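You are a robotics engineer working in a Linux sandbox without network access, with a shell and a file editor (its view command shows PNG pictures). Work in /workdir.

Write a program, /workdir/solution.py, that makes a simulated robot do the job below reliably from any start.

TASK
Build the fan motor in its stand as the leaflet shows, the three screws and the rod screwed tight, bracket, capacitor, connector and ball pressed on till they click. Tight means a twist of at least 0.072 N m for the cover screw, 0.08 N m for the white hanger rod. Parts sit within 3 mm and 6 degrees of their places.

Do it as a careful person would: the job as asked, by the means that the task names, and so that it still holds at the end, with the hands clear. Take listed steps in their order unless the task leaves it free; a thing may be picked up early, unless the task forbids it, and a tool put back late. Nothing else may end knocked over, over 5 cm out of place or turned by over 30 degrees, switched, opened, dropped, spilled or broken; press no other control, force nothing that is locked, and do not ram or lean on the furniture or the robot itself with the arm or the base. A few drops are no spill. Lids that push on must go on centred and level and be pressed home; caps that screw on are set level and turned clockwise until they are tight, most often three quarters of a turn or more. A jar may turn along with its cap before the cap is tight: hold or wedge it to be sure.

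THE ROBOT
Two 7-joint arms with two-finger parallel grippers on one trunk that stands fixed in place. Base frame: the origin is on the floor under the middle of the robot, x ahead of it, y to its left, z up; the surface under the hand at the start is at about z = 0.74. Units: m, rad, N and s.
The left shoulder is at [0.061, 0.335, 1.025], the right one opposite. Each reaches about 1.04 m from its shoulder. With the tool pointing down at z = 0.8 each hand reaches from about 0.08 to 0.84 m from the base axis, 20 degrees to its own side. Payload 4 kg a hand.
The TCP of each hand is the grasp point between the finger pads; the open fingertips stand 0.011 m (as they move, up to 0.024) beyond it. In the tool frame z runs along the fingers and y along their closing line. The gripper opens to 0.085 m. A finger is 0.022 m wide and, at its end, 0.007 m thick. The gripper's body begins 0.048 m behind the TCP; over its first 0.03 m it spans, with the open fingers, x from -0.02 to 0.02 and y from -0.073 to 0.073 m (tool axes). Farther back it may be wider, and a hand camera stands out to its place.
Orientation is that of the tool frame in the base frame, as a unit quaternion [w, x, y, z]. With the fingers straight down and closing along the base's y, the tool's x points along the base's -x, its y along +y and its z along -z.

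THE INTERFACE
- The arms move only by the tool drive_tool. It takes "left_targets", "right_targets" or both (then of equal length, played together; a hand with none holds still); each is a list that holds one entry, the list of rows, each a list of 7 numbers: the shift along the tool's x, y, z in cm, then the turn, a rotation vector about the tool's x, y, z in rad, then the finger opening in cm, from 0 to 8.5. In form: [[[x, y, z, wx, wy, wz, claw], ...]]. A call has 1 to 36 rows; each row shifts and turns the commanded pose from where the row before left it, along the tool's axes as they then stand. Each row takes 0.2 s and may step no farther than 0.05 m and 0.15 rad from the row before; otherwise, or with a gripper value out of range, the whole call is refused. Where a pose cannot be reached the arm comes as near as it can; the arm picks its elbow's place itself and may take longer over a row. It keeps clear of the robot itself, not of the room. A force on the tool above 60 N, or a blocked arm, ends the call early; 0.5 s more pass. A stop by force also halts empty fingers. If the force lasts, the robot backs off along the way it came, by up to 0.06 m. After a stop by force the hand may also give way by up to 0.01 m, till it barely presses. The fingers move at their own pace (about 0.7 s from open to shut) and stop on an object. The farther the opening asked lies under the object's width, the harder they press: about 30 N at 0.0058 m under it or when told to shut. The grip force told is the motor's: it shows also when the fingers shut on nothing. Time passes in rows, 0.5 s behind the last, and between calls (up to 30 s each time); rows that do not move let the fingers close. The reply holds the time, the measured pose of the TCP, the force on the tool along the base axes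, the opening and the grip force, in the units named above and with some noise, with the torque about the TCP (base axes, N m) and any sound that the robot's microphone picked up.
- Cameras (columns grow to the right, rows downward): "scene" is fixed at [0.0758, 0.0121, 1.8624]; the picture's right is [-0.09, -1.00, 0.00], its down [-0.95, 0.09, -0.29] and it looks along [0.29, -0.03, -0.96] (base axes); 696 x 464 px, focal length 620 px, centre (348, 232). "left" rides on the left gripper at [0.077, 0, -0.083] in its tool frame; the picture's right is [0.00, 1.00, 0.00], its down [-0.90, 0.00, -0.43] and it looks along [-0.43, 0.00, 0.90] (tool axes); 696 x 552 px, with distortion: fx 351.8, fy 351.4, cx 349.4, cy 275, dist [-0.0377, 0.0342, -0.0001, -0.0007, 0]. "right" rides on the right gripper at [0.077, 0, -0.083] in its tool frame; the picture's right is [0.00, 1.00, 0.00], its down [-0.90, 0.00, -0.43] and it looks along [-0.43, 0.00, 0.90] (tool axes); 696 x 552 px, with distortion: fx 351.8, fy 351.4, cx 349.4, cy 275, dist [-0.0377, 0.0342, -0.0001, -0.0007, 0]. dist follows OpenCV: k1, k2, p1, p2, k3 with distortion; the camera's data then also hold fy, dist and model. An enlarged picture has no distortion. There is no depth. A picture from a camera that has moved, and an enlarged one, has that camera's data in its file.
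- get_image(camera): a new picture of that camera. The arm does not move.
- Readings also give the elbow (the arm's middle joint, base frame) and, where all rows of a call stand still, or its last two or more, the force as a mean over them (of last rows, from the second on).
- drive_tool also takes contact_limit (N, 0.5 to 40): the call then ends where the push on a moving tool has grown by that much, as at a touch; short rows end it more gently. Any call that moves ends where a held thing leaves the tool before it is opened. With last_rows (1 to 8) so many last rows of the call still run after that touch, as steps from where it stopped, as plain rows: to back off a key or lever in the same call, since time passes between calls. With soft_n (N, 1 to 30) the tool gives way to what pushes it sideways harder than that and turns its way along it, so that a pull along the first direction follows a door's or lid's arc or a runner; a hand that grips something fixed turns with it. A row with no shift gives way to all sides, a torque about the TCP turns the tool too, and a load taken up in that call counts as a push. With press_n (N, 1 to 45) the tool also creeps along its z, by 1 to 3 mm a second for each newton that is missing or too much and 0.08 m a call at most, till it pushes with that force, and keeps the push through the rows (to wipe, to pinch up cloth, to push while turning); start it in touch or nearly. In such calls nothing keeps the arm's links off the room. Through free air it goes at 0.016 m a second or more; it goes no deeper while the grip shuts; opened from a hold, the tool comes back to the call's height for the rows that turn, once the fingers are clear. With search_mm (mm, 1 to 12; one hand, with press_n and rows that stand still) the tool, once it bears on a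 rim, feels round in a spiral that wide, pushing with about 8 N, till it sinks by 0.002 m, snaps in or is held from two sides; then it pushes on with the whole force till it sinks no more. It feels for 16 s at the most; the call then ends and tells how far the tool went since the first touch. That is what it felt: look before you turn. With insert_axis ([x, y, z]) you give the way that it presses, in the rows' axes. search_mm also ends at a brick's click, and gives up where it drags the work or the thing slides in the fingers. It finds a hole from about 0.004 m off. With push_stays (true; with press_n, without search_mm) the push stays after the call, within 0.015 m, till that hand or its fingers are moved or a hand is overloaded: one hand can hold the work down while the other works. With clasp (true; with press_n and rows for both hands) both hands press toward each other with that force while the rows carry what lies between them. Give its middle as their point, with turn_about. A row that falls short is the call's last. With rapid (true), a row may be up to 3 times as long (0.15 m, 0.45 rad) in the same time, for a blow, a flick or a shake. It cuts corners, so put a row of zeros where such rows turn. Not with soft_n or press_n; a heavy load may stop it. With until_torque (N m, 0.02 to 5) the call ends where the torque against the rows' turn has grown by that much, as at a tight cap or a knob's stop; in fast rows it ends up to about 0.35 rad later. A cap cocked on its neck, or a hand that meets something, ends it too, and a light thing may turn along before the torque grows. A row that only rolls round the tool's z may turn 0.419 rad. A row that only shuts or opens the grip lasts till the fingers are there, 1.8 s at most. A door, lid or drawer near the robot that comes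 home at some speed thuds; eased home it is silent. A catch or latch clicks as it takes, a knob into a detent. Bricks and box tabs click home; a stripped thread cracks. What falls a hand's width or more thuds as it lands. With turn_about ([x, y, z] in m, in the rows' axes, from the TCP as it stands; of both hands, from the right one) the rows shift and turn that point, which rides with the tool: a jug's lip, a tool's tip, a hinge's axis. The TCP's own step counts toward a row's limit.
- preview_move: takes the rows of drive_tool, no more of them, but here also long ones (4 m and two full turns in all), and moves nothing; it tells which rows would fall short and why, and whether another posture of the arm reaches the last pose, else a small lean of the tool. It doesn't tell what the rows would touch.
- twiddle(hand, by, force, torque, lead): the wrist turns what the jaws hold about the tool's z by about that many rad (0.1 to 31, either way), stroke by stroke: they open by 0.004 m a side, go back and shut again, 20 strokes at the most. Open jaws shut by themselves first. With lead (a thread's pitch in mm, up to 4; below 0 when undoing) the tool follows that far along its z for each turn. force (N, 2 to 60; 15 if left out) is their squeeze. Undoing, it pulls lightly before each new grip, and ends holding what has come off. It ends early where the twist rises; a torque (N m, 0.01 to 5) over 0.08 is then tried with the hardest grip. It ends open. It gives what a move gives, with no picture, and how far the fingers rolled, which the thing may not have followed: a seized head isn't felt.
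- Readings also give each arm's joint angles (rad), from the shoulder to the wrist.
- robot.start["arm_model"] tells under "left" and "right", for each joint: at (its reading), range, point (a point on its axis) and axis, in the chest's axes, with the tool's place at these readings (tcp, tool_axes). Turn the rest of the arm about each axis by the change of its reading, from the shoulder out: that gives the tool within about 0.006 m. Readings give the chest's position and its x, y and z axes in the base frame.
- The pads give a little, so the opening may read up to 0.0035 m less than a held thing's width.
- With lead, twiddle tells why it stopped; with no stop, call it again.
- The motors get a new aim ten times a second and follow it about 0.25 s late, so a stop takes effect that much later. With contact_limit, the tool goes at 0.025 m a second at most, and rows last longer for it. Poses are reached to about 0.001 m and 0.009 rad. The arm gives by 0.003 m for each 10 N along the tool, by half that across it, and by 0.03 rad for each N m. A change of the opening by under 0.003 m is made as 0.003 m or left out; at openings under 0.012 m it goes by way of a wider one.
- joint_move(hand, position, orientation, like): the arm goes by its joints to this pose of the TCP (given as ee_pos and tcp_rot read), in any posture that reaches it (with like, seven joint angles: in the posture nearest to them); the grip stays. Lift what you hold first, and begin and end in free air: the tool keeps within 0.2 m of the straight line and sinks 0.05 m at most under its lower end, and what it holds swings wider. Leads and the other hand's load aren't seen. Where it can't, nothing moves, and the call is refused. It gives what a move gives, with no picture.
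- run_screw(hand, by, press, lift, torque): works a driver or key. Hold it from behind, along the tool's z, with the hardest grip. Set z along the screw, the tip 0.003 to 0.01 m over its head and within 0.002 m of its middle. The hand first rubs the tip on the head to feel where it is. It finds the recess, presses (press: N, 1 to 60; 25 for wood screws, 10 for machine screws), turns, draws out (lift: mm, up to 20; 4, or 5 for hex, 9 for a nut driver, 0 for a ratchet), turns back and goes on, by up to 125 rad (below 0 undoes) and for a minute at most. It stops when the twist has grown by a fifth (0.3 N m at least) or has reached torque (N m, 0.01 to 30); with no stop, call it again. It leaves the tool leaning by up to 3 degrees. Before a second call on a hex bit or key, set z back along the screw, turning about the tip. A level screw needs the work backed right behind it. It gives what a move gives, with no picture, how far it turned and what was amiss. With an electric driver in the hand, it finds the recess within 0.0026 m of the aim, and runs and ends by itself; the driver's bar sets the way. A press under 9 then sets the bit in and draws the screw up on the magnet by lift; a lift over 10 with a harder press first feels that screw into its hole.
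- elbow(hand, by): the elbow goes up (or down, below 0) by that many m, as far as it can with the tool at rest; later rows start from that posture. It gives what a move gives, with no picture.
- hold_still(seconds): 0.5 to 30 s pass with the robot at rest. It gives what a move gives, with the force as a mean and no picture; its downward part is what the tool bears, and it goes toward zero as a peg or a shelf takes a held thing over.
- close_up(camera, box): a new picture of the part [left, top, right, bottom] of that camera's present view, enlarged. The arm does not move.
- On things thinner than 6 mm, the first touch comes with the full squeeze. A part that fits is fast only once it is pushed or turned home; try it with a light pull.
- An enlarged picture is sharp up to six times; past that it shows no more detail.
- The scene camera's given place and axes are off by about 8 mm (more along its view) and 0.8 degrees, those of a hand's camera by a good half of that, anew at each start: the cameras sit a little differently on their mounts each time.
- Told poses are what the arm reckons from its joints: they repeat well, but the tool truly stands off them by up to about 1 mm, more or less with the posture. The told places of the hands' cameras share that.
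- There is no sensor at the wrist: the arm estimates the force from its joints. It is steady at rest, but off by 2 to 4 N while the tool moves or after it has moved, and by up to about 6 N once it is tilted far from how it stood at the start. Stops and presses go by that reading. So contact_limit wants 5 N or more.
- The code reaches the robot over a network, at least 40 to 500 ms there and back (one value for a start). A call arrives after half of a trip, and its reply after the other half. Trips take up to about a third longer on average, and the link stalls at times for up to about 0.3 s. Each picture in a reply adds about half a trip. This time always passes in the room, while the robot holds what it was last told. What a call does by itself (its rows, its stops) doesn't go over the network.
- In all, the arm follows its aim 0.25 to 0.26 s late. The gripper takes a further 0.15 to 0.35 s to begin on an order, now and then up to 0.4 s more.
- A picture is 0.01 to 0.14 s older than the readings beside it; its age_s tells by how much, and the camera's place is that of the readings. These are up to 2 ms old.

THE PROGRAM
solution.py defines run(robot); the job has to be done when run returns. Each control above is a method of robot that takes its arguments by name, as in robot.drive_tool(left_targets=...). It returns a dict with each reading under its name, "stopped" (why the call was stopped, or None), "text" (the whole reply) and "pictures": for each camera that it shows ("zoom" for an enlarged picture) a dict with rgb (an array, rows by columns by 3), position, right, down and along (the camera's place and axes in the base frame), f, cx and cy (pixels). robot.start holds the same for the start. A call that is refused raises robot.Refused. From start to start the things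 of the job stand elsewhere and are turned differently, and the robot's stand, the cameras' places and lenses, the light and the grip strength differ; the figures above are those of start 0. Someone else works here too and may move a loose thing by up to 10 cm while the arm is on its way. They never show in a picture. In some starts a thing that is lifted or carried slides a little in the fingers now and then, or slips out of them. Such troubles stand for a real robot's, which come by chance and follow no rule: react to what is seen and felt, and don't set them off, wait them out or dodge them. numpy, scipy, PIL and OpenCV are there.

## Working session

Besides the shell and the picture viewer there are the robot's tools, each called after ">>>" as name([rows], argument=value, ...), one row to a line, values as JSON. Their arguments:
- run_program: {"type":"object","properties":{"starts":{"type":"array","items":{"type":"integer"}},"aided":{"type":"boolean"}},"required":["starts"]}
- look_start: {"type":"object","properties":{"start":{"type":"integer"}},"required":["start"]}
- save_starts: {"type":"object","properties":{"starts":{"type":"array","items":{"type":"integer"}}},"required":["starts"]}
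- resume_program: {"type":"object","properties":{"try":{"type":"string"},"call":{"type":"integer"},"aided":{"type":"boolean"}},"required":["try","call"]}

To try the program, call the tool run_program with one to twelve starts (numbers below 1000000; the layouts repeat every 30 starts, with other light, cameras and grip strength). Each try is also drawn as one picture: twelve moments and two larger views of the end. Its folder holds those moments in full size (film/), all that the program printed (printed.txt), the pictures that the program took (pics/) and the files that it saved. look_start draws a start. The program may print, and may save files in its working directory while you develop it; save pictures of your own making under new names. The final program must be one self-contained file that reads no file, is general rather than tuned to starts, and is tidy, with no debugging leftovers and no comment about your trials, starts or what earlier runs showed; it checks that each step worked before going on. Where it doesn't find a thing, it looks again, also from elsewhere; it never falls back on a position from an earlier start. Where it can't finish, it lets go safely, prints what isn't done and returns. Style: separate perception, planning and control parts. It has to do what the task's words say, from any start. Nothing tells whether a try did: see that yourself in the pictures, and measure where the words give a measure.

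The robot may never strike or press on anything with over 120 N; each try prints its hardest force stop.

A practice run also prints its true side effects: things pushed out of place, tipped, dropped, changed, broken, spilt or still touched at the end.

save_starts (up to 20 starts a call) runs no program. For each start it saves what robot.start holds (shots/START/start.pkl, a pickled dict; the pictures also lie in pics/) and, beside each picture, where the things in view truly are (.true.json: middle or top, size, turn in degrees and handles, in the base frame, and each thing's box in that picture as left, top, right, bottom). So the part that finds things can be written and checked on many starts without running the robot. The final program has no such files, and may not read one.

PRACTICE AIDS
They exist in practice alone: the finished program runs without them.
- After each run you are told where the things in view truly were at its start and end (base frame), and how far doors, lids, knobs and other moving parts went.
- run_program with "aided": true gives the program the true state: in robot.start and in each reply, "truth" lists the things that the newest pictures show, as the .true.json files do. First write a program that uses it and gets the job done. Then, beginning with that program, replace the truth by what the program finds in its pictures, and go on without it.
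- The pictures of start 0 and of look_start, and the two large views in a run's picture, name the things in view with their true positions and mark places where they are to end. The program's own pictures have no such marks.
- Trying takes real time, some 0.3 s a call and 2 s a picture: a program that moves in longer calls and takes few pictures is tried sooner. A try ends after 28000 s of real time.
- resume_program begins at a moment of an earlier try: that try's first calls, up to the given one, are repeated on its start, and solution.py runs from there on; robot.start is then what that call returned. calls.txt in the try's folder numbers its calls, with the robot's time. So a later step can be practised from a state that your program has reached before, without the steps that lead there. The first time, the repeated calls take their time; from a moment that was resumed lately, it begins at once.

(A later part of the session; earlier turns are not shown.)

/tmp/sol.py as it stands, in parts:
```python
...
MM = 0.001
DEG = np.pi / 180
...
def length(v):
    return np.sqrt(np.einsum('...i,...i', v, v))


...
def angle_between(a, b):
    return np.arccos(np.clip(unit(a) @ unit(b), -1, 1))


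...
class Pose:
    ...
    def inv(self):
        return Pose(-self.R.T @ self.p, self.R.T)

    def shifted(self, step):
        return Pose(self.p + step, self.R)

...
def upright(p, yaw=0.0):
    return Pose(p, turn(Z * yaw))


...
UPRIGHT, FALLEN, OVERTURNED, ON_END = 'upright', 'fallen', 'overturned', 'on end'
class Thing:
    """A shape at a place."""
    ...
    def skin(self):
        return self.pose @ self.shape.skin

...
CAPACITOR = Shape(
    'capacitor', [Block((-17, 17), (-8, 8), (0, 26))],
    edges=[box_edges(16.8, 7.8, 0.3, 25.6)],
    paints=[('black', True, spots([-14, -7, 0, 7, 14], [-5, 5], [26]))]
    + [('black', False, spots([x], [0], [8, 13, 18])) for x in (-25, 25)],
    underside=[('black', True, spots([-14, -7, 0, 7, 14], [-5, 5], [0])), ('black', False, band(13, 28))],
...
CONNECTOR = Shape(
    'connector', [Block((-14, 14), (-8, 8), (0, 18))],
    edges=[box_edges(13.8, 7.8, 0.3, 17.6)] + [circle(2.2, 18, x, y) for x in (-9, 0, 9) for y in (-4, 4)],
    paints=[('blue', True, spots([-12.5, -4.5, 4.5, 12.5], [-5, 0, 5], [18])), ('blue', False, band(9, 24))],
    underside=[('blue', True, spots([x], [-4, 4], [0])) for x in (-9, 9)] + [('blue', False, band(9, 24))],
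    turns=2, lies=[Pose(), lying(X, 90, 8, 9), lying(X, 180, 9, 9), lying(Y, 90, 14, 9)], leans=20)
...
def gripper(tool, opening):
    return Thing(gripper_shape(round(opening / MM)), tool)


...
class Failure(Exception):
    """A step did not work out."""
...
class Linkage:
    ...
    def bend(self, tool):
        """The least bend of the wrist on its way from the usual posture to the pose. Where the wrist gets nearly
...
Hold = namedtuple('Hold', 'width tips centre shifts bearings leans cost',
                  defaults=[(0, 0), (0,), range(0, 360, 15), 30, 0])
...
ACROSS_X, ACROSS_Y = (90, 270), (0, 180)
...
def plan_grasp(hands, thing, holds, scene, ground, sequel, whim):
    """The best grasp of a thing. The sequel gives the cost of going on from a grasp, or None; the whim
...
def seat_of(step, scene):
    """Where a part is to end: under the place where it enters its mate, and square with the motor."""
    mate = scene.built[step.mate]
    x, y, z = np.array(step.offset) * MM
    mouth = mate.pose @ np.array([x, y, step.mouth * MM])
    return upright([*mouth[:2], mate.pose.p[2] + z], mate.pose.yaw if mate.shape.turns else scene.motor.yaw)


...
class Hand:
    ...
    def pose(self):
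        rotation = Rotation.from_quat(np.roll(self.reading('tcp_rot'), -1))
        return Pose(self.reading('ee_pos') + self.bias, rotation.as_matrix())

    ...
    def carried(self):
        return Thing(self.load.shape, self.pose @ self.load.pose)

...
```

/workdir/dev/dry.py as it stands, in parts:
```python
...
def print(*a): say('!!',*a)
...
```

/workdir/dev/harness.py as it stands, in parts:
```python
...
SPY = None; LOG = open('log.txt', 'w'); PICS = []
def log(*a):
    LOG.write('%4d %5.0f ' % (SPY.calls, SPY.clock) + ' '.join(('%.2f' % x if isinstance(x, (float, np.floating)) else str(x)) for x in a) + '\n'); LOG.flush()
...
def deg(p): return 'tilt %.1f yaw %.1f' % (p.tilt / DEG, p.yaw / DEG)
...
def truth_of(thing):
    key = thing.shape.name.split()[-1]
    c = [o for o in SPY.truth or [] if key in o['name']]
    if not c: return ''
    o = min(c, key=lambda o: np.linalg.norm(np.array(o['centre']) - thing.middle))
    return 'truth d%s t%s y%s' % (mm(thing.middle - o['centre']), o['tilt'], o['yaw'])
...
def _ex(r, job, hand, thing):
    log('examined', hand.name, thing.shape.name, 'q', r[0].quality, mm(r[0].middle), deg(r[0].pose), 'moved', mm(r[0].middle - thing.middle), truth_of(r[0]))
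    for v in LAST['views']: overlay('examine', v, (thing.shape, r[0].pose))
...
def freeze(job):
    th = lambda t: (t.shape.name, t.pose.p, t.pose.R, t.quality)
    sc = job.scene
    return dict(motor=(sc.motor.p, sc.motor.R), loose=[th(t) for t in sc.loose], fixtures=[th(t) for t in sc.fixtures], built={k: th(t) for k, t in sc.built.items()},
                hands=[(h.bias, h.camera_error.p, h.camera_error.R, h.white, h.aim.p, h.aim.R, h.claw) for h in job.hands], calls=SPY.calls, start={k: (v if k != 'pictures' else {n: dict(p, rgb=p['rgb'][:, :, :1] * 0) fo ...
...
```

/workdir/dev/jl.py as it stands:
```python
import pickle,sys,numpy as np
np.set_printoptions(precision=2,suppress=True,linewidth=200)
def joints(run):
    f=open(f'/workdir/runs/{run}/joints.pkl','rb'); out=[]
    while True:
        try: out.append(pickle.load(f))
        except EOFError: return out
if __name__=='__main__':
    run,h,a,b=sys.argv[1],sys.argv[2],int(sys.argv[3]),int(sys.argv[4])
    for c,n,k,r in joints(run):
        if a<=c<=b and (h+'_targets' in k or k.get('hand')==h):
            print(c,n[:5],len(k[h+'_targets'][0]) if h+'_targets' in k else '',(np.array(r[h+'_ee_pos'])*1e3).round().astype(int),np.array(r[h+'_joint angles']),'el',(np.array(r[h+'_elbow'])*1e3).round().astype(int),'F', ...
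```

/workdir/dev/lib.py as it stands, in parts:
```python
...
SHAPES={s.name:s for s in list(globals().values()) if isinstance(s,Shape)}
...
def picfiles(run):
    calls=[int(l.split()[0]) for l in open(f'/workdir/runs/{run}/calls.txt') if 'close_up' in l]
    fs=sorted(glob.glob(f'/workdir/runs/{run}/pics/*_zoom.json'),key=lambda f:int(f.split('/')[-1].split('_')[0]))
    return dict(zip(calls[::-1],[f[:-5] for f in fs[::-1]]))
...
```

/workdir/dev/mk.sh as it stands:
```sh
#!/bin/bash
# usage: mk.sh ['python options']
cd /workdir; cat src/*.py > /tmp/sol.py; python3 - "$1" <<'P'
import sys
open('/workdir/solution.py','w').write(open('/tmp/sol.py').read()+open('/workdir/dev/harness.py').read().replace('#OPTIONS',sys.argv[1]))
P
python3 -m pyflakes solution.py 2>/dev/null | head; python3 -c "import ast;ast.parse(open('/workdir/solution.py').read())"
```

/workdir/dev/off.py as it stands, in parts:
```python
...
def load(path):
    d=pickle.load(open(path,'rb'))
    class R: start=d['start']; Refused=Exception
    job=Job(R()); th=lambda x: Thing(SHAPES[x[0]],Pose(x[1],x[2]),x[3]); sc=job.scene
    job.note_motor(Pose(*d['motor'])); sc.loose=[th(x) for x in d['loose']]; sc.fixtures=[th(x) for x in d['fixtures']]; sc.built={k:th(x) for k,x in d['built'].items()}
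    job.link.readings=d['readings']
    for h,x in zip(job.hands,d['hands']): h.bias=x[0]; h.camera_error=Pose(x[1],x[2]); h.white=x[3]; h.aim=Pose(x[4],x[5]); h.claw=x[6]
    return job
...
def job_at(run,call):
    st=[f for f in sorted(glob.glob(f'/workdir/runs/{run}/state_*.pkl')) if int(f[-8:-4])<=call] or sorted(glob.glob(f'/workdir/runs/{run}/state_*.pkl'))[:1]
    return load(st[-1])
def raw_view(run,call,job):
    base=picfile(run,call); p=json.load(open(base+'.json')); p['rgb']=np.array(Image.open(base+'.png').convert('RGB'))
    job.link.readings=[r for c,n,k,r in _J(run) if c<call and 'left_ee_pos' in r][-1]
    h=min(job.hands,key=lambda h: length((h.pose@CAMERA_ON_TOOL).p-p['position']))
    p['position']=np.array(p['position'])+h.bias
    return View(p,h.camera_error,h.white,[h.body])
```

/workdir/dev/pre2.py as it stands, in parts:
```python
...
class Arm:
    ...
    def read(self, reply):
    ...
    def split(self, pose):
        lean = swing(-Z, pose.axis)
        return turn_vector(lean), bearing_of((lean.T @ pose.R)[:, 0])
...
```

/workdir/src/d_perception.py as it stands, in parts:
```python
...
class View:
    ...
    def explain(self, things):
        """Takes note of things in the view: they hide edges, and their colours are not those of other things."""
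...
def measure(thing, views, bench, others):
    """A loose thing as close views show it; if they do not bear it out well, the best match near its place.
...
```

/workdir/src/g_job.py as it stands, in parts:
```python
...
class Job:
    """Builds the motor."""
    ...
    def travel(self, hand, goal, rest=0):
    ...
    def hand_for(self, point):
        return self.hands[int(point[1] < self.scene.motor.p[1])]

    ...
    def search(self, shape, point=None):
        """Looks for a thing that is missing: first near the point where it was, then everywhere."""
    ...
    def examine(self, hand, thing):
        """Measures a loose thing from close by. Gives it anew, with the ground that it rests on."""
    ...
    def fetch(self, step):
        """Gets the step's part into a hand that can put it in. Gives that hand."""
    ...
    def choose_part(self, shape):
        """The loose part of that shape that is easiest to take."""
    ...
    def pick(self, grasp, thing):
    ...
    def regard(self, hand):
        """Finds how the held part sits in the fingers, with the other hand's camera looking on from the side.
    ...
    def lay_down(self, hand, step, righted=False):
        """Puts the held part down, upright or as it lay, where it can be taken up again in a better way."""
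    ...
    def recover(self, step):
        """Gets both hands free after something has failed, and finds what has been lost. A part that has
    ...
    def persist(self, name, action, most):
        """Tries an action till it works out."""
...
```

```bash
cd /workdir; cat > dev/x_tumble.py <<'E'
def tumble(job, step, k):
    lie = step.shape.lies[k]
    thing = job.choose_part(step.shape); hand = job.hand_for(thing.middle)
    thing, ground = job.examine(hand, thing)
    best = None
    for flip in 0, np.pi:
        rest = lie @ upright((0, 0, 0), flip)
        def sequel(g):
            tool = rest @ thing.pose.inv() @ g.tool
            gap, lean = gripper(tool, g.width + 8 * MM).skin[:, 2].min(), angle_between(tool.axis, -Z)
            return None if gap < 1.5 * MM or lean > 58 * DEG or g.hand.arm.bend(g.tool) < 0.4 else 3 * lean
        w = 34 if step.shape is CAPACITOR else 28; top = 2 * step.shape.middle[2] / MM
        tips = (top - 8, top - 6, top - 12) if thing.stance == UPRIGHT else (8, 10)
        holds = [Hold(16, tips, (x, 0), bearings=ACROSS_Y, leans=55) for x in (-7, 7)] if k == 3 else [Hold(w, tips, (0, y), bearings=ACROSS_X, leans=55) for y in ((-3, 3) if thing.stance == UPRIGHT else (-5, 5))]
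        grasp = plan_grasp([hand], thing, holds, job.scene, ground, sequel, job.whim)
        if grasp: break
    if not grasp: raise Failure('no tumble grasp')
    job.pick(grasp, thing)
    hand.load = hand.load._replace(resting=rest)
    job.lay_down(hand, step)
    t = job.scene.loose.pop(); log('#### laid', t.shape.name, t.stance); job.search(t.shape, t.middle)
    log('#### found', job.scene.loose[-1].shape.name, job.scene.loose[-1].stance)
def refetch(job, step):
    hand = job.fetch(step); job.travel(hand, hand.aim.shifted(Z * 0.04)); job.regard(hand); log('#### held', deg(hand.carried.pose), truth_of(hand.carried)); job.lay_down(hand, step, True)
def build(job):
    job.persist('first look', job.set_up, 3); sc = job.scene
    pickle.dump(freeze(job), open('state_%04d.pkl' % SPY.calls, 'wb'))
    for name in 'capacitor', 'connector':
        step = next(s for s in job.steps if s.name == name)
        for s in job.steps:
            if s.name == name: break
            sc.built[s.name] = Thing(s.shape, seat_of(s, sc))
        job.unseen = lambda: []
        for ks in (), (3,), (1, 2), (1,):
            job.setbacks = 1
            for a in [functools.partial(tumble, job, step, k) for k in ks] + [functools.partial(refetch, job, step)]:
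                for attempt in range(3):
                    try: job.recover(step); a(); break
                    except Failure as f: print('####', f)
Job.build = build
E
dev/mk.sh "$(cat dev/x_tumble.py)"; tail -n 3 /tmp/e0.txt | cut -c1-200; pkill -f ev.py
```

```text
036_start42 24s 
036_start45 26s 
036_start48 22s 
```

>>> run_program(starts=[1,2,7,8,14,17], aided=true)

```text
start 1: the program ran to its end; ended at 1678 s after 949 calls; force stops 0; side effects: none; picture: runs/040_start1/film.png
truly, at the start (base frame, m): ball bearing middle [0.438, 0.313, 0.753], turned -90.0 degrees; rotor ring middle [0.503, 0.533, 0.755], turned -90.0 degrees; wound stator middle [0.653, 0.533, 0.802], turned -90.0 degrees; brass spacer middle [0.389, 0.513, 0.745], turned -25.0 degrees; ball bearing middle [0.438, 0.383, 0.753], turned -90.0 degrees; upper motor cover middle [0.617, 0.368, 0.766], turned -90.0 degrees; black collar middle [0.421, -0.185, 0.757], turned 21.0 degrees; white bell cover middle [0.663, -0.028, 0.783], turned -90.0 degrees; cover screw middle [0.458, -0.171, 0.752], turned -155.0 degrees; cover screw middle [0.43, 0.028, 0.751], turned -38.0 degrees; cover screw middle [0.446, -0.232, 0.752], turned -151.0 degrees; clip bracket middle [0.563, -0.018, 0.755], turned -90.0 degrees; black box capacitor middle [0.563, -0.098, 0.761], turned -90.0 degrees; blue connector middle [0.503, -0.251, 0.757], turned 15.0 degrees; white hanger rod middle [0.678, -0.133, 0.807], turned -90.0 degrees; black hanger ball middle [0.562, -0.222, 0.759], turned 50.0 degrees
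truly, at the end (base frame, m): ball bearing middle [0.438, 0.313, 0.753], turned -90.0 degrees; rotor ring middle [0.503, 0.533, 0.755], turned -90.0 degrees; wound stator middle [0.653, 0.533, 0.802], turned -90.0 degrees; brass spacer middle [0.389, 0.513, 0.745], turned -25.0 degrees; ball bearing middle [0.438, 0.383, 0.753], turned -90.0 degrees; upper motor cover middle [0.617, 0.368, 0.766], turned -90.0 degrees; black collar middle [0.421, -0.185, 0.757], turned 21.0 degrees; white bell cover middle [0.663, -0.028, 0.783], turned -90.0 degrees; cover screw middle [0.457, -0.17, 0.751], turned 147.0 degrees; cover screw middle [0.429, 0.028, 0.751], turned -95.0 degrees; cover screw middle [0.446, -0.232, 0.751], turned -94.0 degrees; clip bracket middle [0.563, -0.018, 0.755], turned -90.0 degrees; black box capacitor middle [0.562, -0.117, 0.761], turned -45.0 degrees; blue connector middle [0.654, -0.252, 0.757], turned 0.0 degrees; white hanger rod middle [0.678, -0.133, 0.807], turned -90.0 degrees; black hanger ball middle [0.562, -0.222, 0.759], turned 50.0 degrees
#### no tumble grasp
#### no tumble grasp
#### no tumble grasp
#### no tumble grasp
#### no tumble grasp
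#### no tumble grasp
#### no tumble grasp
#### no tumble grasp
#### no tumble grasp
#### no tumble grasp
#### no tumble grasp
#### no tumble grasp
#### no tumble grasp
#### no tumble grasp
#### no tumble grasp
#### no tumble grasp
#### no tumble grasp
#### no tumble grasp
#### no tumble grasp
#### no tumble grasp
#### no tumble grasp
#### no tumble grasp
#### no tumble grasp
#### no tumble grasp

start 2: the program ran to its end; ended at 2022 s after 958 calls; force stops 0; side effects: none; picture: runs/040_start2/film.png
truly, at the start (base frame, m): ball bearing middle [0.438, 0.263, 0.753], turned -90.0 degrees; rotor ring middle [0.503, 0.483, 0.755], turned -90.0 degrees; wound stator middle [0.733, 0.475, 0.796], turned 114.0 degrees; brass spacer middle [0.397, 0.471, 0.75], turned -136.0 degrees; ball bearing middle [0.438, 0.333, 0.753], turned -90.0 degrees; upper motor cover middle [0.617, 0.318, 0.766], turned -90.0 degrees; black collar middle [0.413, -0.073, 0.757], turned 139.0 degrees; white bell cover middle [0.663, -0.078, 0.783], turned -90.0 degrees; cover screw middle [0.551, -0.142, 0.752], turned 83.0 degrees; cover screw middle [0.422, -0.226, 0.752], turned -91.0 degrees; cover screw middle [0.443, -0.199, 0.752], turned -3.0 degrees; clip bracket middle [0.563, -0.068, 0.755], turned -90.0 degrees; black box capacitor middle [0.443, -0.252, 0.756], turned 84.0 degrees; blue connector middle [0.567, -0.3, 0.757], turned -88.0 degrees; white hanger rod middle [0.678, -0.183, 0.807], turned -90.0 degrees; black hanger ball middle [0.639, -0.287, 0.759], turned 11.0 degrees
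truly, at the end (base frame, m): ball bearing middle [0.438, 0.263, 0.753], turned -90.0 degrees; rotor ring middle [0.503, 0.483, 0.755], turned -90.0 degrees; wound stator middle [0.733, 0.475, 0.796], turned 114.0 degrees; brass spacer middle [0.397, 0.471, 0.75], turned -136.0 degrees; ball bearing middle [0.438, 0.333, 0.753], turned -90.0 degrees; upper motor cover middle [0.617, 0.318, 0.766], turned -90.0 degrees; black collar middle [0.413, -0.073, 0.757], turned 139.0 degrees; white bell cover middle [0.663, -0.078, 0.783], turned -90.0 degrees; cover screw middle [0.55, -0.142, 0.751], turned 140.0 degrees; cover screw middle [0.421, -0.226, 0.751], turned -147.0 degrees; cover screw middle [0.443, -0.199, 0.751], turned 54.0 degrees; clip bracket middle [0.563, -0.068, 0.755], turned -90.0 degrees; black box capacitor middle [0.614, 0.52, 0.756], turned -119.0 degrees; blue connector middle [0.593, -0.214, 0.757], turned -45.0 degrees; white hanger rod middle [0.678, -0.183, 0.807], turned -90.0 degrees; black hanger ball middle [0.639, -0.287, 0.759], turned 11.0 degrees
#### no tumble grasp
#### no tumble grasp
#### no tumble grasp
#### no tumble grasp
#### no tumble grasp
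#### no tumble grasp
#### no tumble grasp
#### no tumble grasp
#### no tumble grasp
#### the right hand was stopped: stopped in row 1 (right hand): the held thing left the tool; the commanded pose is now the measured one
#### the right hand was stopped: stopped in row 1 (right hand): the held thing left the tool; the commanded pose is now the measured one

start 7: the program ran to its end; ended at 1621 s after 982 calls; force stops 0; side effects: none; picture: runs/040_start7/film.png
truly, at the start (base frame, m): ball bearing middle [0.338, 0.313, 0.753], turned -90.0 degrees; rotor ring middle [0.403, 0.533, 0.755], turned -90.0 degrees; wound stator middle [0.637, 0.552, 0.796], turned 162.0 degrees; brass spacer middle [0.338, 0.448, 0.753], turned -90.0 degrees; ball bearing middle [0.296, 0.532, 0.751], turned 124.0 degrees; upper motor cover middle [0.517, 0.368, 0.766], turned -90.0 degrees; black collar middle [0.345, -0.166, 0.757], turned -69.0 degrees; white bell cover middle [0.563, -0.028, 0.783], turned -90.0 degrees; cover screw middle [0.338, 0.002, 0.758], turned -90.0 degrees; cover screw middle [0.475, -0.094, 0.752], turned -177.0 degrees; clip bracket middle [0.463, -0.018, 0.755], turned -90.0 degrees; black box capacitor middle [0.349, -0.224, 0.756], turned -6.0 degrees; blue connector middle [0.532, -0.256, 0.757], turned 29.0 degrees; white hanger rod middle [0.578, -0.133, 0.807], turned -90.0 degrees; black hanger ball middle [0.474, -0.258, 0.759], turned -93.0 degrees; lower motor cover middle [0.477, 0.157, 0.766], turned -90.0 degrees
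truly, at the end (base frame, m): ball bearing middle [0.338, 0.313, 0.753], turned -90.0 degrees; rotor ring middle [0.403, 0.533, 0.755], turned -90.0 degrees; wound stator middle [0.637, 0.552, 0.796], turned 162.0 degrees; brass spacer middle [0.338, 0.448, 0.753], turned -90.0 degrees; ball bearing middle [0.296, 0.532, 0.751], turned 125.0 degrees; upper motor cover middle [0.517, 0.368, 0.766], turned -90.0 degrees; black collar middle [0.345, -0.166, 0.757], turned -69.0 degrees; white bell cover middle [0.563, -0.028, 0.783], turned -90.0 degrees; cover screw middle [0.338, 0.002, 0.758], turned -90.0 degrees; cover screw middle [0.475, -0.094, 0.751], turned 126.0 degrees; cover screw middle [0.337, -0.111, 0.751], turned 178.0 degrees; clip bracket middle [0.463, -0.018, 0.755], turned -90.0 degrees; black box capacitor middle [0.509, 0.506, 0.756], turned 30.0 degrees; blue connector middle [0.568, -0.253, 0.757], turned 0.0 degrees; white hanger rod middle [0.578, -0.133, 0.807], turned -90.0 degrees; black hanger ball middle [0.474, -0.258, 0.759], turned -93.0 degrees
#### no tumble grasp
#### no tumble grasp
#### no tumble grasp
#### the right hand missed the capacitor
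#### no tumble grasp
#### no tumble grasp
#### no tumble grasp
#### no tumble grasp
#### no tumble grasp
#### no tumble grasp
#### no tumble grasp
#### no tumble grasp
#### no tumble grasp
#### no tumble grasp
#### no tumble grasp
#### no tumble grasp
#### no tumble grasp
#### no tumble grasp
#### no tumble grasp

start 8: the program ran to its end; ended at 1525 s after 932 calls; force stops 0; side effects: none; picture: runs/040_start8/film.png
truly, at the start (base frame, m): ball bearing middle [0.288, 0.213, 0.753], turned -90.0 degrees; rotor ring middle [0.353, 0.433, 0.755], turned -90.0 degrees; wound stator middle [0.582, 0.463, 0.792], turned -88.0 degrees; brass spacer middle [0.288, 0.348, 0.753], turned -90.0 degrees; ball bearing middle [0.246, 0.469, 0.751], turned 159.0 degrees; upper motor cover middle [0.467, 0.268, 0.766], turned -90.0 degrees; black collar middle [0.297, -0.298, 0.757], turned -35.0 degrees; white bell cover middle [0.513, -0.128, 0.783], turned -90.0 degrees; cover screw middle [0.272, -0.258, 0.752], turned 138.0 degrees; cover screw middle [0.262, -0.198, 0.752], turned 125.0 degrees; clip bracket middle [0.413, -0.118, 0.755], turned -90.0 degrees; black box capacitor middle [0.413, -0.198, 0.761], turned -90.0 degrees; blue connector middle [0.464, -0.229, 0.757], turned 89.0 degrees; white hanger rod middle [0.528, -0.233, 0.807], turned -90.0 degrees; black hanger ball middle [0.358, -0.348, 0.759], turned -108.0 degrees; lower motor cover middle [0.427, 0.057, 0.766], turned -90.0 degrees
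truly, at the end (base frame, m): ball bearing middle [0.288, 0.213, 0.753], turned -90.0 degrees; rotor ring middle [0.353, 0.433, 0.755], turned -90.0 degrees; wound stator middle [0.582, 0.463, 0.792], turned -88.0 degrees; brass spacer middle [0.288, 0.348, 0.753], turned -90.0 degrees; ball bearing middle [0.246, 0.469, 0.751], turned 159.0 degrees; upper motor cover middle [0.467, 0.268, 0.766], turned -90.0 degrees; black collar middle [0.297, -0.298, 0.757], turned -35.0 degrees; white bell cover middle [0.513, -0.128, 0.783], turned -90.0 degrees; cover screw middle [0.288, -0.098, 0.758], turned -90.0 degrees; cover screw middle [0.271, -0.259, 0.751], turned -165.0 degrees; cover screw middle [0.262, -0.199, 0.751], turned -178.0 degrees; clip bracket middle [0.413, -0.118, 0.755], turned -90.0 degrees; black box capacitor middle [0.443, -0.307, 0.761], turned -179.0 degrees; blue connector middle [0.428, -0.217, 0.757], turned -135.0 degrees; white hanger rod middle [0.528, -0.233, 0.807], turned -90.0 degrees; black hanger ball middle [0.358, -0.348, 0.759], turned -108.0 degrees
#### the fingers missed the capacitor
#### the fingers missed the capacitor
#### the fingers missed the capacitor
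#### no tumble grasp
#### no tumble grasp
#### no tumble grasp
#### no tumble grasp
#### no tumble grasp
#### no tumble grasp
#### no tumble grasp
#### no tumble grasp
#### no tumble grasp
#### no tumble grasp
#### no tumble grasp
#### no tumble grasp
#### no tumble grasp
#### no tumble grasp
#### no tumble grasp
#### no tumble grasp
#### no tumble grasp
#### no tumble grasp
#### no tumble grasp
#### no tumble grasp
#### no tumble grasp

start 14: the program ran to its end; ended at 1560 s after 990 calls; force stops 0; side effects: none; picture: runs/040_start14/film.png
truly, at the start (base frame, m): ball bearing middle [0.388, 0.213, 0.753], turned -90.0 degrees; rotor ring middle [0.453, 0.433, 0.755], turned -90.0 degrees; wound stator middle [0.684, 0.458, 0.792], turned -57.0 degrees; brass spacer middle [0.364, 0.408, 0.753], turned 119.0 degrees; ball bearing middle [0.498, 0.53, 0.75], turned -103.0 degrees; upper motor cover middle [0.567, 0.268, 0.766], turned -90.0 degrees; black collar middle [0.369, -0.069, 0.757], turned 93.0 degrees; white bell cover middle [0.667, -0.331, 0.783], turned 71.0 degrees; cover screw middle [0.544, -0.134, 0.751], turned -15.0 degrees; cover screw middle [0.481, -0.209, 0.751], turned -167.0 degrees; cover screw middle [0.489, -0.112, 0.751], turned 164.0 degrees; clip bracket middle [0.394, -0.282, 0.755], turned 86.0 degrees; black box capacitor middle [0.546, -0.095, 0.756], turned 142.0 degrees; blue connector middle [0.575, -0.223, 0.757], turned 104.0 degrees; white hanger rod middle [0.628, -0.233, 0.807], turned -90.0 degrees; black hanger ball middle [0.53, -0.33, 0.759], turned 25.0 degrees
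truly, at the end (base frame, m): ball bearing middle [0.388, 0.213, 0.753], turned -90.0 degrees; rotor ring middle [0.453, 0.433, 0.755], turned -90.0 degrees; wound stator middle [0.684, 0.458, 0.792], turned -57.0 degrees; brass spacer middle [0.364, 0.408, 0.753], turned 119.0 degrees; ball bearing middle [0.498, 0.53, 0.75], turned -103.0 degrees; upper motor cover middle [0.567, 0.268, 0.766], turned -90.0 degrees; black collar middle [0.369, -0.069, 0.757], turned 93.0 degrees; white bell cover middle [0.667, -0.331, 0.783], turned 71.0 degrees; cover screw middle [0.544, -0.134, 0.751], turned -15.0 degrees; cover screw middle [0.481, -0.209, 0.751], turned -167.0 degrees; cover screw middle [0.489, -0.112, 0.751], turned 164.0 degrees; clip bracket middle [0.394, -0.282, 0.755], turned 86.0 degrees; black box capacitor middle [0.618, -0.113, 0.761], turned 0.0 degrees; blue connector middle [0.557, -0.201, 0.757], turned 135.0 degrees; white hanger rod middle [0.628, -0.233, 0.807], turned -90.0 degrees; black hanger ball middle [0.53, -0.33, 0.759], turned 25.0 degrees
#### no tumble grasp
#### no tumble grasp
#### no tumble grasp
#### no tumble grasp
#### no tumble grasp
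#### no tumble grasp
#### no tumble grasp
#### no tumble grasp
#### no tumble grasp
#### no tumble grasp
#### no tumble grasp
#### no tumble grasp
#### no tumble grasp
#### no tumble grasp
#### no tumble grasp

start 17: the program ran to its end; ended at 2061 s after 1006 calls; force stops 0; side effects: none; picture: runs/040_start17/film.png
truly, at the start (base frame, m): ball bearing middle [0.488, 0.263, 0.753], turned -90.0 degrees; rotor ring middle [0.553, 0.483, 0.755], turned -90.0 degrees; wound stator middle [0.703, 0.483, 0.802], turned -90.0 degrees; brass spacer middle [0.686, 0.582, 0.745], turned 133.0 degrees; ball bearing middle [0.488, 0.333, 0.753], turned -90.0 degrees; upper motor cover middle [0.667, 0.318, 0.766], turned -90.0 degrees; black collar middle [0.486, -0.23, 0.757], turned -147.0 degrees; white bell cover middle [0.713, -0.078, 0.783], turned -90.0 degrees; cover screw middle [0.469, -0.151, 0.752], turned -169.0 degrees; cover screw middle [0.524, -0.029, 0.751], turned 79.0 degrees; cover screw middle [0.485, -0.016, 0.751], turned 48.0 degrees; clip bracket middle [0.613, -0.068, 0.755], turned -90.0 degrees; black box capacitor middle [0.613, -0.148, 0.761], turned -90.0 degrees; blue connector middle [0.739, -0.297, 0.757], turned -7.0 degrees; white hanger rod middle [0.728, -0.183, 0.807], turned -90.0 degrees; black hanger ball middle [0.7, -0.238, 0.759], turned 103.0 degrees
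truly, at the end (base frame, m): ball bearing middle [0.488, 0.263, 0.753], turned -90.0 degrees; rotor ring middle [0.553, 0.483, 0.755], turned -90.0 degrees; wound stator middle [0.703, 0.483, 0.802], turned -90.0 degrees; brass spacer middle [0.686, 0.582, 0.745], turned 133.0 degrees; ball bearing middle [0.488, 0.333, 0.753], turned -90.0 degrees; upper motor cover middle [0.667, 0.318, 0.766], turned -90.0 degrees; black collar middle [0.486, -0.23, 0.757], turned -147.0 degrees; white bell cover middle [0.713, -0.078, 0.783], turned -90.0 degrees; cover screw middle [0.469, -0.152, 0.751], turned -112.0 degrees; cover screw middle [0.524, -0.029, 0.751], turned 136.0 degrees; cover screw middle [0.485, -0.016, 0.751], turned 49.0 degrees; clip bracket middle [0.613, -0.068, 0.755], turned -90.0 degrees; black box capacitor middle [0.554, 0.367, 0.761], turned 180.0 degrees; blue connector middle [0.628, -0.183, 0.757], turned 45.0 degrees; white hanger rod middle [0.728, -0.183, 0.807], turned -90.0 degrees; black hanger ball middle [0.7, -0.238, 0.759], turned 103.0 degrees
#### no tumble grasp
#### no tumble grasp
#### no tumble grasp
#### the connector has moved
#### the connector has moved
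#### no tumble grasp
#### no tumble grasp
#### no tumble grasp
#### no tumble grasp
#### no tumble grasp
#### no tumble grasp
#### no tumble grasp
#### no tumble grasp
#### no tumble grasp
```

```bash
cd /workdir; cp dev/final_039.py solution.py; for s in 1 2 7 8 14 17; do echo "== $s"; grep -E "####|examined|grasp|passed" runs/040_start$s/log.txt | grep -v "no tumble" | sed -E 's/moved \([^)]*\)//; s/in footing.*lean/lean/; s/examined //; s/ +/ /g' | awk '{k=$0; sub(/^ ?[0-9]+ [0-9]+/,"",k); gsub(/q [0-9.]+ \([^)]*\)/,"",k); gsub(/d\([^)]*\)/,"",k); gsub(/yaw [-0-9.]+/,"",k); if(k!=p) print $1 k; p=k}' | cut -c1-70 | tr '\n' '|' | cut -c1-3300; echo; done
```

```text
== 1
93 right capacitor  tilt 0.0  truth  t0 y-90.0|93 grasp work left lean 0 tilt 0 roll -49 open 48.00|114 left capacitor  tilt 0.0  truth  t0 y-90.0|114 grasp work left lean 0 tilt 0 roll -49 open 48.00|129 #### held tilt 2.6  truth  t0 y-89.0|156 right capacitor  tilt 0.0  truth  t0 y-44.0|213 grasp work left lean 0 tilt 0 roll -2 open 48.00|233 left capacitor  tilt 0.0  truth  t0 y-44.0|233 grasp work left lean 0 tilt 0 roll -3 open 48.00|248 #### held tilt 0.0  truth  t0 y-44.0|277 right capacitor  tilt 0.0  truth  t0 y-45.0|391 grasp work left lean 0 tilt 0 roll -2 open 48.00|413 left capacitor  tilt 0.0  truth  t0 y-45.0|413 grasp work left lean 0 tilt 0 roll -4 open 48.00|429 #### held tilt 0.1  truth  t0 y-46.0|457 right capacitor  tilt 0.0  truth  t0 y-45.0|514 grasp work left lean 0 tilt 0 roll -3 open 48.00|535 left capacitor  tilt 0.0  truth  t0 y-45.0|535 grasp work left lean 0 tilt 0 roll -4 open 48.00|550 #### held tilt 0.1  truth  t0 y-46.0|579 right connector  tilt 0.0  truth  t0 y15.0|579 grasp work right lean 10 tilt 10 roll 5 open 42.00|597 #### held tilt 0.1  truth  t0 y15.0|623 right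 connector  tilt 0.0  truth  t0 y0.0|678 grasp work right lean 10 tilt 10 roll -7 open 42.00|694 #### held tilt 0.1  truth  t0 y0.0|718 right connector  tilt 0.0  truth  t0 y0.0|827 grasp work right lean 10 tilt 10 roll -7 open 42.00|845 #### held tilt 0.0  truth  t0 y0.0|869 right connector  tilt 0.0  truth  t0 y0.0|924 grasp work right lean 10 tilt 10 roll -7 open 42.00|941 #### held tilt 0.0  truth  t0 y0.0|

== 2
77 right capacitor  tilt 90.0  truth  t90 y84.0|77 grasp shift right lean 0 tilt 0 roll -7 open 40.00|98 right capacitor  tilt 90.0  truth  t90 y45.0|98 grasp right right lean 45 tilt 45 roll -127 open 42.00|144 right capacitor  tilt 0.0  truth  t0 y135.0|144 grasp work right lean 10 tilt 10 roll -62 open 48.00|161 #### held tilt 0.1  truth  t0 y136.0|185 right capacitor  tilt 0.0  truth  t0 y135.0|201 #### laid capacitor overturned|212 #### found capacitor on end|230 right capacitor  tilt 90.0  truth  t90 y-135.0|230 grasp right right lean 45 tilt 45 roll -81 open 30.00|266 right capacitor  tilt 0.0  truth  t0 y-135.0|266 grasp work right lean 10 tilt 10 roll 40 open 48.00|283 #### held tilt 0.2  truth  t0 y-135.0|309 right capacitor  tilt 0.0  truth  t0 y135.0|325 #### laid capacitor overturned|331 #### found capacitor fallen|337 right capacitor  tilt 90.0  truth  t90 y-22.0|352 #### laid capacitor overturned|358 #### found capacitor upright|378 right capacitor  tilt 180.0  truth  t180 y135.0|378 grasp pass right lean 0 tilt 0 roll -146 open 30.00|403 passed; in hand (-6.9 -0.0 31.5) opening 33.90|411 #### held tilt 105.8  truth  t105 y-89.0|439 left capacitor  tilt 0.0  truth  t0 y-45.0|453 #### laid capacitor overturned|459 #### found capacitor fallen|479 left capacitor  tilt 0.0  truth  t119 y-89.0|479 grasp work left lean 0 tilt 0 roll 72 open 48.00|495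 #### held tilt 2.1  truth  t117 y-88.0|522 right connector  tilt 0.0  truth  t0 y-87.0|522 grasp work right lean 0 tilt 0 roll 89 open 42.00|537 #### held tilt 0.2  truth  t0 y-87.0|561 right connector  tilt 0.0  truth  t0 y180.0|577 #### laid connector on end|583 #### found connector on end|603 right connector  tilt 91.2  truth  t90 y46.0|603 grasp right right lean 55 tilt 56 roll -87 open 30.00|647 right connector  tilt 0.0  truth  t0 y0.0|647 grasp work right lean 10 tilt 10 roll -14 open 42.00|666 #### held tilt 0.3  truth  t0 y0.0|689 right connector  tilt 0.0  truth  t0 y-45.0|791 grasp work right lean 0 tilt 0 roll -57 open 42.00|808 #### held tilt 0.3  truth  t0 y-45.0|832 right connector  tilt 0.0  truth  t0 y0.0|886 grasp work right lean 0 tilt 0 roll -3 open 42.00|901 #### held tilt 0.3  truth  t0 y0.0|903 PRINT #### the right hand was stopped: stopped in row 1 (right han|932 right connector  tilt 0.0  truth  t0 y-45.0|932 grasp work right lean 0 tilt 0 roll -58 open 42.00|949 #### held tilt 0.1  truth  t0 y-45.0|

== 7
72 right capacitor  tilt 90.0  truth  t90 y-6.0|72 grasp right left lean 45 tilt 45 roll 60 open 42.00|81 left capacitor  tilt 90.0  truth  t90 y-6.0|81 grasp right left lean 45 tilt 45 roll 60 open 42.00|115 left capacitor  tilt 0.0  truth  t0 y-90.0|115 grasp work left lean 0 tilt 0 roll 77 open 48.00|131 #### held tilt 0.0  truth  t0 y-90.0|155 left capacitor  tilt 0.0  truth  t0 y180.0|174 #### laid capacitor on end|180 #### found capacitor upright|200 left capacitor  tilt 90.0  truth  t90 y-135.0|200 grasp right left lean 45 tilt 45 roll -91 open 30.00|236 left capacitor  tilt 35.7  truth  t36 y53.0|236 grasp shift left lean 0 tilt 36 roll -85 open 30.00|270 left capacitor  tilt 27.0  truth  t27 y100.0|270 grasp work left lean 20 tilt 34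 roll 53 open 48.00|286 #### held tilt 26.9  truth  t26 y100.0|298 left capacitor  tilt 90.0  truth  t90 y30.0|311 #### laid capacitor fallen|317 #### found capacitor upright|336 left capacitor  tilt 20.3  truth  t61 y-131.0|343 left capacitor  tilt 61.6  truth  t61 y-131.0|355 grasp right left lean 35 tilt 7 roll 26 open 48.00|390 left capacitor  tilt 163.1  truth  t90 y-99.0|390 grasp pass left lean 30 tilt 30 roll -50 open 30.00|410 PRINT #### the right hand missed the capacitor |438 left capacitor  tilt 78.6  truth  t90 y0.0|438 grasp right left lean 35 tilt 24 roll -78 open 30.00|477 left capacitor  tilt 0.0  truth  t0 y45.0|477 grasp work left lean 0 tilt 0 roll 29 open 48.00|493 #### held tilt 0.2  truth  t0 y45.0|519 left capacitor  tilt 0.0  truth  t0 y0.0|576 grasp work left lean 0 tilt 0 roll -19 open 48.00|592 #### held tilt 0.2  truth  t0 y1.0|620 right connector  tilt 0.0  truth  t0 y29.0|620 grasp work right lean 0 tilt 0 roll 20 open 42.00|637 #### held tilt 0.0  truth  t0 y29.0|664 right connector  tilt 0.0  truth  t0 y0.0|718 grasp work right lean 0 tilt 0 roll -9 open 42.00|733 #### held tilt 0.4  truth  t1 y0.0|757 right connector  tilt 0.0  truth  t0 y0.0|865 grasp work right lean 0 tilt 0 roll -8 open 42.00|880 #### held tilt 0.3  truth  t0 y0.0|904 right connector  tilt 0.0  truth  t0 y0.0|958 grasp work right lean 0 tilt 0 roll -9 open 42.00|973 #### held tilt 0.0  truth  t0 y0.0|

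== 8
89 right capacitor  tilt 0.0  truth  t0 y-90.0|89 grasp work right lean 0 tilt 0 roll 70 open 48.00|104 #### held tilt 0.0  truth  t0 y-90.0|129 right capacitor  tilt 0.0  truth  t0 y180.0|146 #### laid capacitor on end|152 #### found capacitor on end|170 right capacitor  tilt 7.4  truth  t90 y-1.0|170 grasp work right lean 0 tilt 7 roll -9 open 48.00|178 PRINT #### the fingers missed the capacitor |196 right capacitor  tilt 7.0  truth  t90 y-1.0|196 grasp work right lean 0 tilt 7 roll -8 open 48.00|204 PRINT #### the fingers missed the capacitor |222 right capacitor  tilt 5.6  truth  t90 y-1.0|222 grasp work right lean 0 tilt 6 roll -6 open 48.00|230 PRINT #### the fingers missed the capacitor |248 right capacitor  tilt 6.9  truth  t90 y-1.0|266 right capacitor  tilt 5.2  truth  t90 y-1.0|284 right capacitor  tilt 5.6  truth  t90 y-1.0|302 right capacitor  tilt 5.4  truth  t90 y-1.0|320 right capacitor  tilt 5.5  truth  t90 y-1.0|338 right capacitor  tilt 5.2  truth  t90 y-1.0|357 right capacitor  tilt 90.0  truth  t90 y-1.0|357 grasp right right lean 35 tilt 35 roll 61 open 30.00|392 right capacitor  tilt 0.0  truth  t0 y-180.0|392 grasp work right lean 0 tilt 0 roll -4 open 48.00|410 #### held tilt 0.4  truth  t0 y180.0|435 right capacitor  tilt 0.0  truth  t0 y-180.0|489 grasp work right lean 0 tilt 0 roll -4 open 48.00|506 #### held tilt 0.2  truth  t0 y179.0|535 right connector  tilt 0.0  truth  t0 y89.0|535 grasp work right lean 30 tilt 30 roll -125 open 36.00|558 #### held tilt 0.1  truth  t0 y88.0|588 right connector  tilt 0.0  truth  t0 y-91.0|645 grasp work right lean 0 tilt 0 roll 73 open 42.00|661 #### held tilt 0.2  truth  t0 y-91.0|686 right connector  tilt 0.0  truth  t0 y-135.0|806 grasp work right lean 0 tilt 0 roll 28 open 42.00|822 #### held tilt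 0.1  truth  t0 y-135.0|847 right connector  tilt 0.0  truth  t0 y-135.0|907 grasp work right lean 0 tilt 0 roll 28 open 42.00|924 #### held tilt 0.2  truth  t0 y-135.0|

== 14
74 right capacitor  tilt 90.0  truth  t90 y142.0|74 grasp right right lean 35 tilt 35 roll -48 open 48.00|112 right capacitor  tilt 0.0  truth  t0 y136.0|112 grasp work right lean 0 tilt 0 roll 120 open 48.00|127 #### held tilt 0.1  truth  t0 y136.0|156 right capacitor  tilt 0.0  truth  t0 y45.0|171 #### laid capacitor on end|177 #### found capacitor on end|197 right capacitor  tilt 90.0  truth  t90 y-135.0|197 grasp right right lean 45 tilt 45 roll -85 open 30.00|234 right capacitor  tilt 0.0  truth  t0 y45.0|234 grasp work right lean 10 tilt 10 roll 27 open 48.00|252 #### held tilt 0.1  truth  t0 y46.0|279 right capacitor  tilt 0.0  truth  t0 y0.0|394 grasp work right lean 0 tilt 0 roll -22 open 48.00|409 #### held tilt 0.3  truth  t0 y-1.0|434 right capacitor  tilt 0.0  truth  t0 y0.0|492 grasp work right lean 0 tilt 0 roll -22 open 48.00|507 #### held tilt 0.2  truth  t0 y-1.0|535 right connector  tilt 0.0  truth  t0 y104.0|535 grasp work right lean 20 tilt 20 roll -100 open 42.00|553 #### held tilt 0.1  truth  t0 y104.0|582 right connector  tilt 0.0  truth  t0 y90.0|648 grasp work right lean 0 tilt 0 roll 75 open 42.00|664 #### held tilt 0.2  truth  t0 y90.0|692 right connector  tilt 0.9  truth  t0 y135.0|708 #### laid connector fallen|714 #### found connector fallen|737 right connector  tilt 90.0  truth  t90 y-86.0|803 grasp right right lean 55 tilt 55 roll -129 open 42.00|841 right connector  tilt 0.0  truth  t0 y90.0|841 grasp work right lean 0 tilt 0 roll 75 open 42.00|857 #### held tilt 0.2  truth  t0 y90.0|885 right connector  tilt 0.0  truth  t0 y135.0|901 #### laid connector fallen|907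 #### found connector upright|928 right connector  tilt 90.0  truth  t90 y-86.0|928 grasp right right lean 55 tilt 55 roll -129 open 42.00|964 right connector  tilt 0.0  truth  t0 y90.0|964 grasp work right lean 0 tilt 0 roll 75 open 42.00|980 #### held tilt 0.1  truth  t0 y90.0|

== 17
95 right capacitor  tilt 0.0  truth  t0 y-90.0|95 grasp work right lean 20 tilt 20 roll 62 open 48.00|110 #### held tilt 0.2  truth  t0 y-90.0|135 right capacitor  tilt 0.0  truth  t0 y-90.0|192 grasp work right lean 20 tilt 20 roll 65 open 48.00|207 #### held tilt 0.1  truth  t0 y-90.0|232 right capacitor  tilt 0.0  truth  t0 y-90.0|249 #### laid capacitor fallen|255 #### found capacitor upright|261 right capacitor  tilt 90.0  truth  t90 y116.0|278 #### laid capacitor overturned|284 #### found capacitor upright|304 right capacitor  tilt 180.0  truth  t180 y-91.0|304 grasp pass right lean 0 tilt 0 roll -11 open 30.00|330 passed; in hand (7.1 0.0 31.2) opening 33.90|338 #### held tilt 104.0  truth  t104 y-88.0|365 left capacitor  tilt 0.0  truth  t0 y-90.0|382 #### laid capacitor fallen|388 #### found capacitor upright|394 left capacitor  tilt 90.0  truth  t90 y-168.0|394 grasp right left lean 35 tilt 35 roll 65 open 48.00|431 left capacitor  tilt 0.0  truth  t0 y-90.0|431 grasp work left lean 0 tilt 0 roll 85 open 48.00|446 #### held tilt 0.2  truth  t0 y-91.0|472 right connector  tilt 0.0  truth  t0 y-7.0|472 grasp work right lean 10 tilt 10 roll -10 open 42.00|488 #### held tilt 0.1  truth  t0 y-7.0|512 right connector  tilt 0.0  truth  t0 y0.0|528 #### laid connector overturned|534 #### found connector on end|554 right connector  tilt 95.8  truth  t90 y180.0|554 grasp right right lean 35 tilt 41 roll 60 open 30.00|558 PRINT #### the connector has moved |576 right connector  tilt 106.3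  truth  t90 y180.0|576 grasp shift right lean 5 tilt 12 roll 72 open 30.00|612 right connector  tilt 90.1  truth  t90 y180.0|612 grasp right right lean 45 tilt 45 roll 56 open 30.00|616 PRINT #### the connector has moved |637 right connector  tilt 104.8  truth  t90 y180.0|637 grasp shift right lean 5 tilt 10 roll 70 open 30.00|670 right connector  tilt 90.0  truth  t90 y180.0|670 grasp right right lean 35 tilt 35 roll 58 open 30.00|705 right connector  tilt 0.0  truth  t0 y45.0|705 grasp work right lean 10 tilt 10 roll 24 open 42.00|722 #### held tilt 0.2  truth  t0 y45.0|749 right connector  tilt 0.0  truth  t0 y45.0|877 grasp work right lean 10 tilt 10 roll 28 open 42.00|892 #### held tilt 0.1  truth  t0 y45.0|919 right connector  tilt 0.0  truth  t0 y45.0|983 grasp work right lean 10 tilt 10 roll 28 open 42.00|998 #### held tilt 0.2  truth  t0 y45.0|
```

```bash
cd /workdir; cat > /tmp/t14.py <<'E'
exec(open('/workdir/dev/off.py').read())
import re
cv2.setNumThreads(1)
part=int(sys.argv[1]); n=0
for f in sorted(glob.glob('/workdir/runs/040_*/log.txt')):
    run=f.split('/')[-2]; prev=0; same=0
    for l in open(f):
        m=re.search(r'^ *(\d+) .*examined (\w+) (connector|capacitor) q ([\d.]+) \((.*?)\) tilt ([\d.]+) yaw ([\d.-]+) moved \((.*?)\) truth d\((.*?)\) t(\d+)',l)
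        if not m: continue
        c=int(m.group(1)); sh=SHAPES[m.group(3)]; tilt=float(m.group(6)); tt=int(m.group(10)); vec=lambda g: np.array([float(x) for x in m.group(g).split()])*MM
        if tt<2 and tilt<2: continue
        cs=[k for k in sorted(picfiles(run)) if c-19<k<=c][-6:]
        if len(cs)<6: continue
        n+=1
        if n%2!=part: continue
        job=job_at(run,c); V=[raw_view(run,k,job) for k in cs]; true=vec(5)-vec(9)
        others=[t for t in job.scene.things if t.shape not in (CAPACITOR,CONNECTOR)]
        for v in V: v.explain([t for t in others if length(t.middle-true)<.15])
        start=Thing(sh,upright(vec(5)-vec(8)-sh.middle,0)); t0=time.process_time()
        a=measure(start,V[:2],job.scene.bench,others); t1=time.process_time(); b=measure(a or start,V,job.scene.bench,others); t2=time.process_time()
        tb=b and (turned_by_its_print if sh is CAPACITOR else turned_by_its_contacts)(b,V)
        d=lambda t:'none' if t is None else '%s t%.0f q%.2f off %.1f'%(t.stance,t.pose.tilt/DEG,t.quality,length(t.middle-true)*1e3)
        print(run[4:],c,sh.name[:3],'true',tt,'was t%.0f q%s off %.1f'%(tilt,m.group(4),length(vec(9))*1e3),'| 2:',d(a),'| 6:',d(tb),'%.0f/%.0fs'%(t1-t0,t2-t1),flush=True)
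E
(timeout 560 python3 /tmp/t14.py 0 > /tmp/o0.txt 2>&1 &); timeout 560 python3 /tmp/t14.py 1 > /tmp/o1.txt 2>&1; sleep 5; sort -k1,1 -k2,2n /tmp/o0.txt /tmp/o1.txt
```

```text
start14 74 cap true 90 was t90 q0.72 off 1.5 | 2: none | 6: none 0/6s
start14 197 cap true 90 was t90 q0.55 off 1.1 | 2: on end t90 q0.55 off 1.1 | 6: on end t90 q0.58 off 1.1 3/18s
start14 928 con true 90 was t90 q0.76 off 1.0 | 2: fallen t90 q0.76 off 1.1 | 6: fallen t90 q0.68 off 1.1 3/20s
start17 304 cap true 180 was t180 q0.87 off 1.5 | 2: upright t0 q0.87 off 1.5 | 6: overturned t180 q0.78 off 1.2 0/0s
start17 554 con true 90 was t96 q0.51 off 2.9 | 2: on end t92 q0.52 off 2.9 | 6: on end t90 q0.36 off 0.8 4/24s
start17 576 con true 90 was t106 q0.51 off 3.0 | 2: overturned t160 q0.42 off 11.0 | 6: on end t90 q0.37 off 0.7 4/26s
start17 637 con true 90 was t105 q0.49 off 7.9 | 2: on end t91 q0.49 off 8.0 | 6: on end t90 q0.34 off 0.7 4/24s
start17 670 con true 90 was t90 q0.51 off 1.4 | 2: on end t90 q0.51 off 1.3 | 6: on end t90 q0.37 off 0.7 4/22s
start2 77 cap true 90 was t90 q0.73 off 0.6 | 2: none | 6: none 0/6s
start2 230 cap true 90 was t90 q0.57 off 0.6 | 2: on end t90 q0.57 off 0.6 | 6: on end t90 q0.53 off 0.5 3/16s
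start2 378 cap true 180 was t180 q0.78 off 0.9 | 2: overturned t180 q0.78 off 0.9 | 6: overturned t180 q0.73 off 0.5 3/16s
start2 479 cap true 119 was t0 q0.52 off 1.9 | 2: upright t0 q0.52 off 1.9 | 6: fallen t119 q0.73 off 1.9 2/12s
start2 603 con true 90 was t91 q0.38 off 1.6 | 2: on end t90 q0.37 off 1.3 | 6: on end t90 q0.37 off 1.4 4/23s
start7 72 cap true 90 was t90 q0.73 off 1.3 | 2: none | 6: none 0/4s
start7 200 cap true 90 was t90 q0.55 off 0.8 | 2: on end t90 q0.55 off 0.8 | 6: on end t90 q0.54 off 0.9 3/15s
start7 236 cap true 36 was t36 q0.89 off 0.7 | 2: overturned t144 q0.89 off 0.8 | 6: upright t36 q0.85 off 0.6 3/0s
start7 270 cap true 27 was t27 q0.86 off 1.2 | 2: overturned t153 q0.86 off 1.1 | 6: upright t27 q0.84 off 0.5 3/0s
start7 336 cap true 61 was t20 q0.52 off 4.7 | 2: fallen t119 q0.62 off 1.4 | 6: fallen t60 q0.75 off 0.8 3/17s
start7 343 cap true 61 was t62 q0.61 off 1.0 | 2: fallen t118 q0.74 off 0.7 | 6: fallen t62 q0.75 off 0.7 3/17s
start7 349 cap true 61 was t62 q0.62 off 1.3 | 2: upright t0 q0.55 off 1.1 | 6: fallen t62 q0.70 off 1.3 2/17s
start7 355 cap true 61 was t62 q0.61 off 0.8 | 2: fallen t118 q0.60 off 1.0 | 6: fallen t62 q0.60 off 1.1 3/18s
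start7 390 cap true 90 was t163 q0.59 off 6.4 | 2: on end t90 q0.59 off 1.3 | 6: on end t90 q0.60 off 1.0 3/15s
start7 438 cap true 90 was t79 q0.62 off 4.5 | 2: on end t99 q0.63 off 3.8 | 6: on end t90 q0.57 off 0.8 3/17s
start8 170 cap true 90 was t7 q0.54 off 8.4 | 2: upright t7 q0.54 off 8.4 | 6: on end t90 q0.56 off 0.7 3/17s
start8 196 cap true 90 was t7 q0.55 off 8.7 | 2: upright t7 q0.55 off 8.7 | 6: on end t90 q0.57 off 1.2 3/15s
start8 222 cap true 90 was t6 q0.57 off 7.5 | 2: upright t6 q0.57 off 7.5 | 6: on end t90 q0.56 off 0.7 2/15s
start8 248 cap true 90 was t7 q0.54 off 7.8 | 2: upright t7 q0.54 off 7.8 | 6: on end t90 q0.57 off 0.4 3/16s
start8 266 cap true 90 was t5 q0.58 off 7.3 | 2: upright t5 q0.58 off 7.3 | 6: on end t90 q0.59 off 0.3 3/16s
start8 284 cap true 90 was t6 q0.58 off 6.9 | 2: upright t6 q0.58 off 6.9 | 6: on end t90 q0.58 off 0.4 3/15s
start8 302 cap true 90 was t5 q0.58 off 7.2 | 2: upright t5 q0.58 off 7.1 | 6: on end t90 q0.59 off 0.3 3/16s
start8 320 cap true 90 was t6 q0.58 off 7.2 | 2: upright t6 q0.58 off 7.2 | 6: on end t90 q0.59 off 0.4 3/16s
start8 338 cap true 90 was t5 q0.58 off 7.2 | 2: upright t6 q0.58 off 7.4 | 6: on end t90 q0.59 off 0.3 3/17s
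start8 357 cap true 90 was t90 q0.57 off 0.5 | 2: on end t90 q0.57 off 0.5 | 6: on end t90 q0.54 off 0.6 3/16s
```

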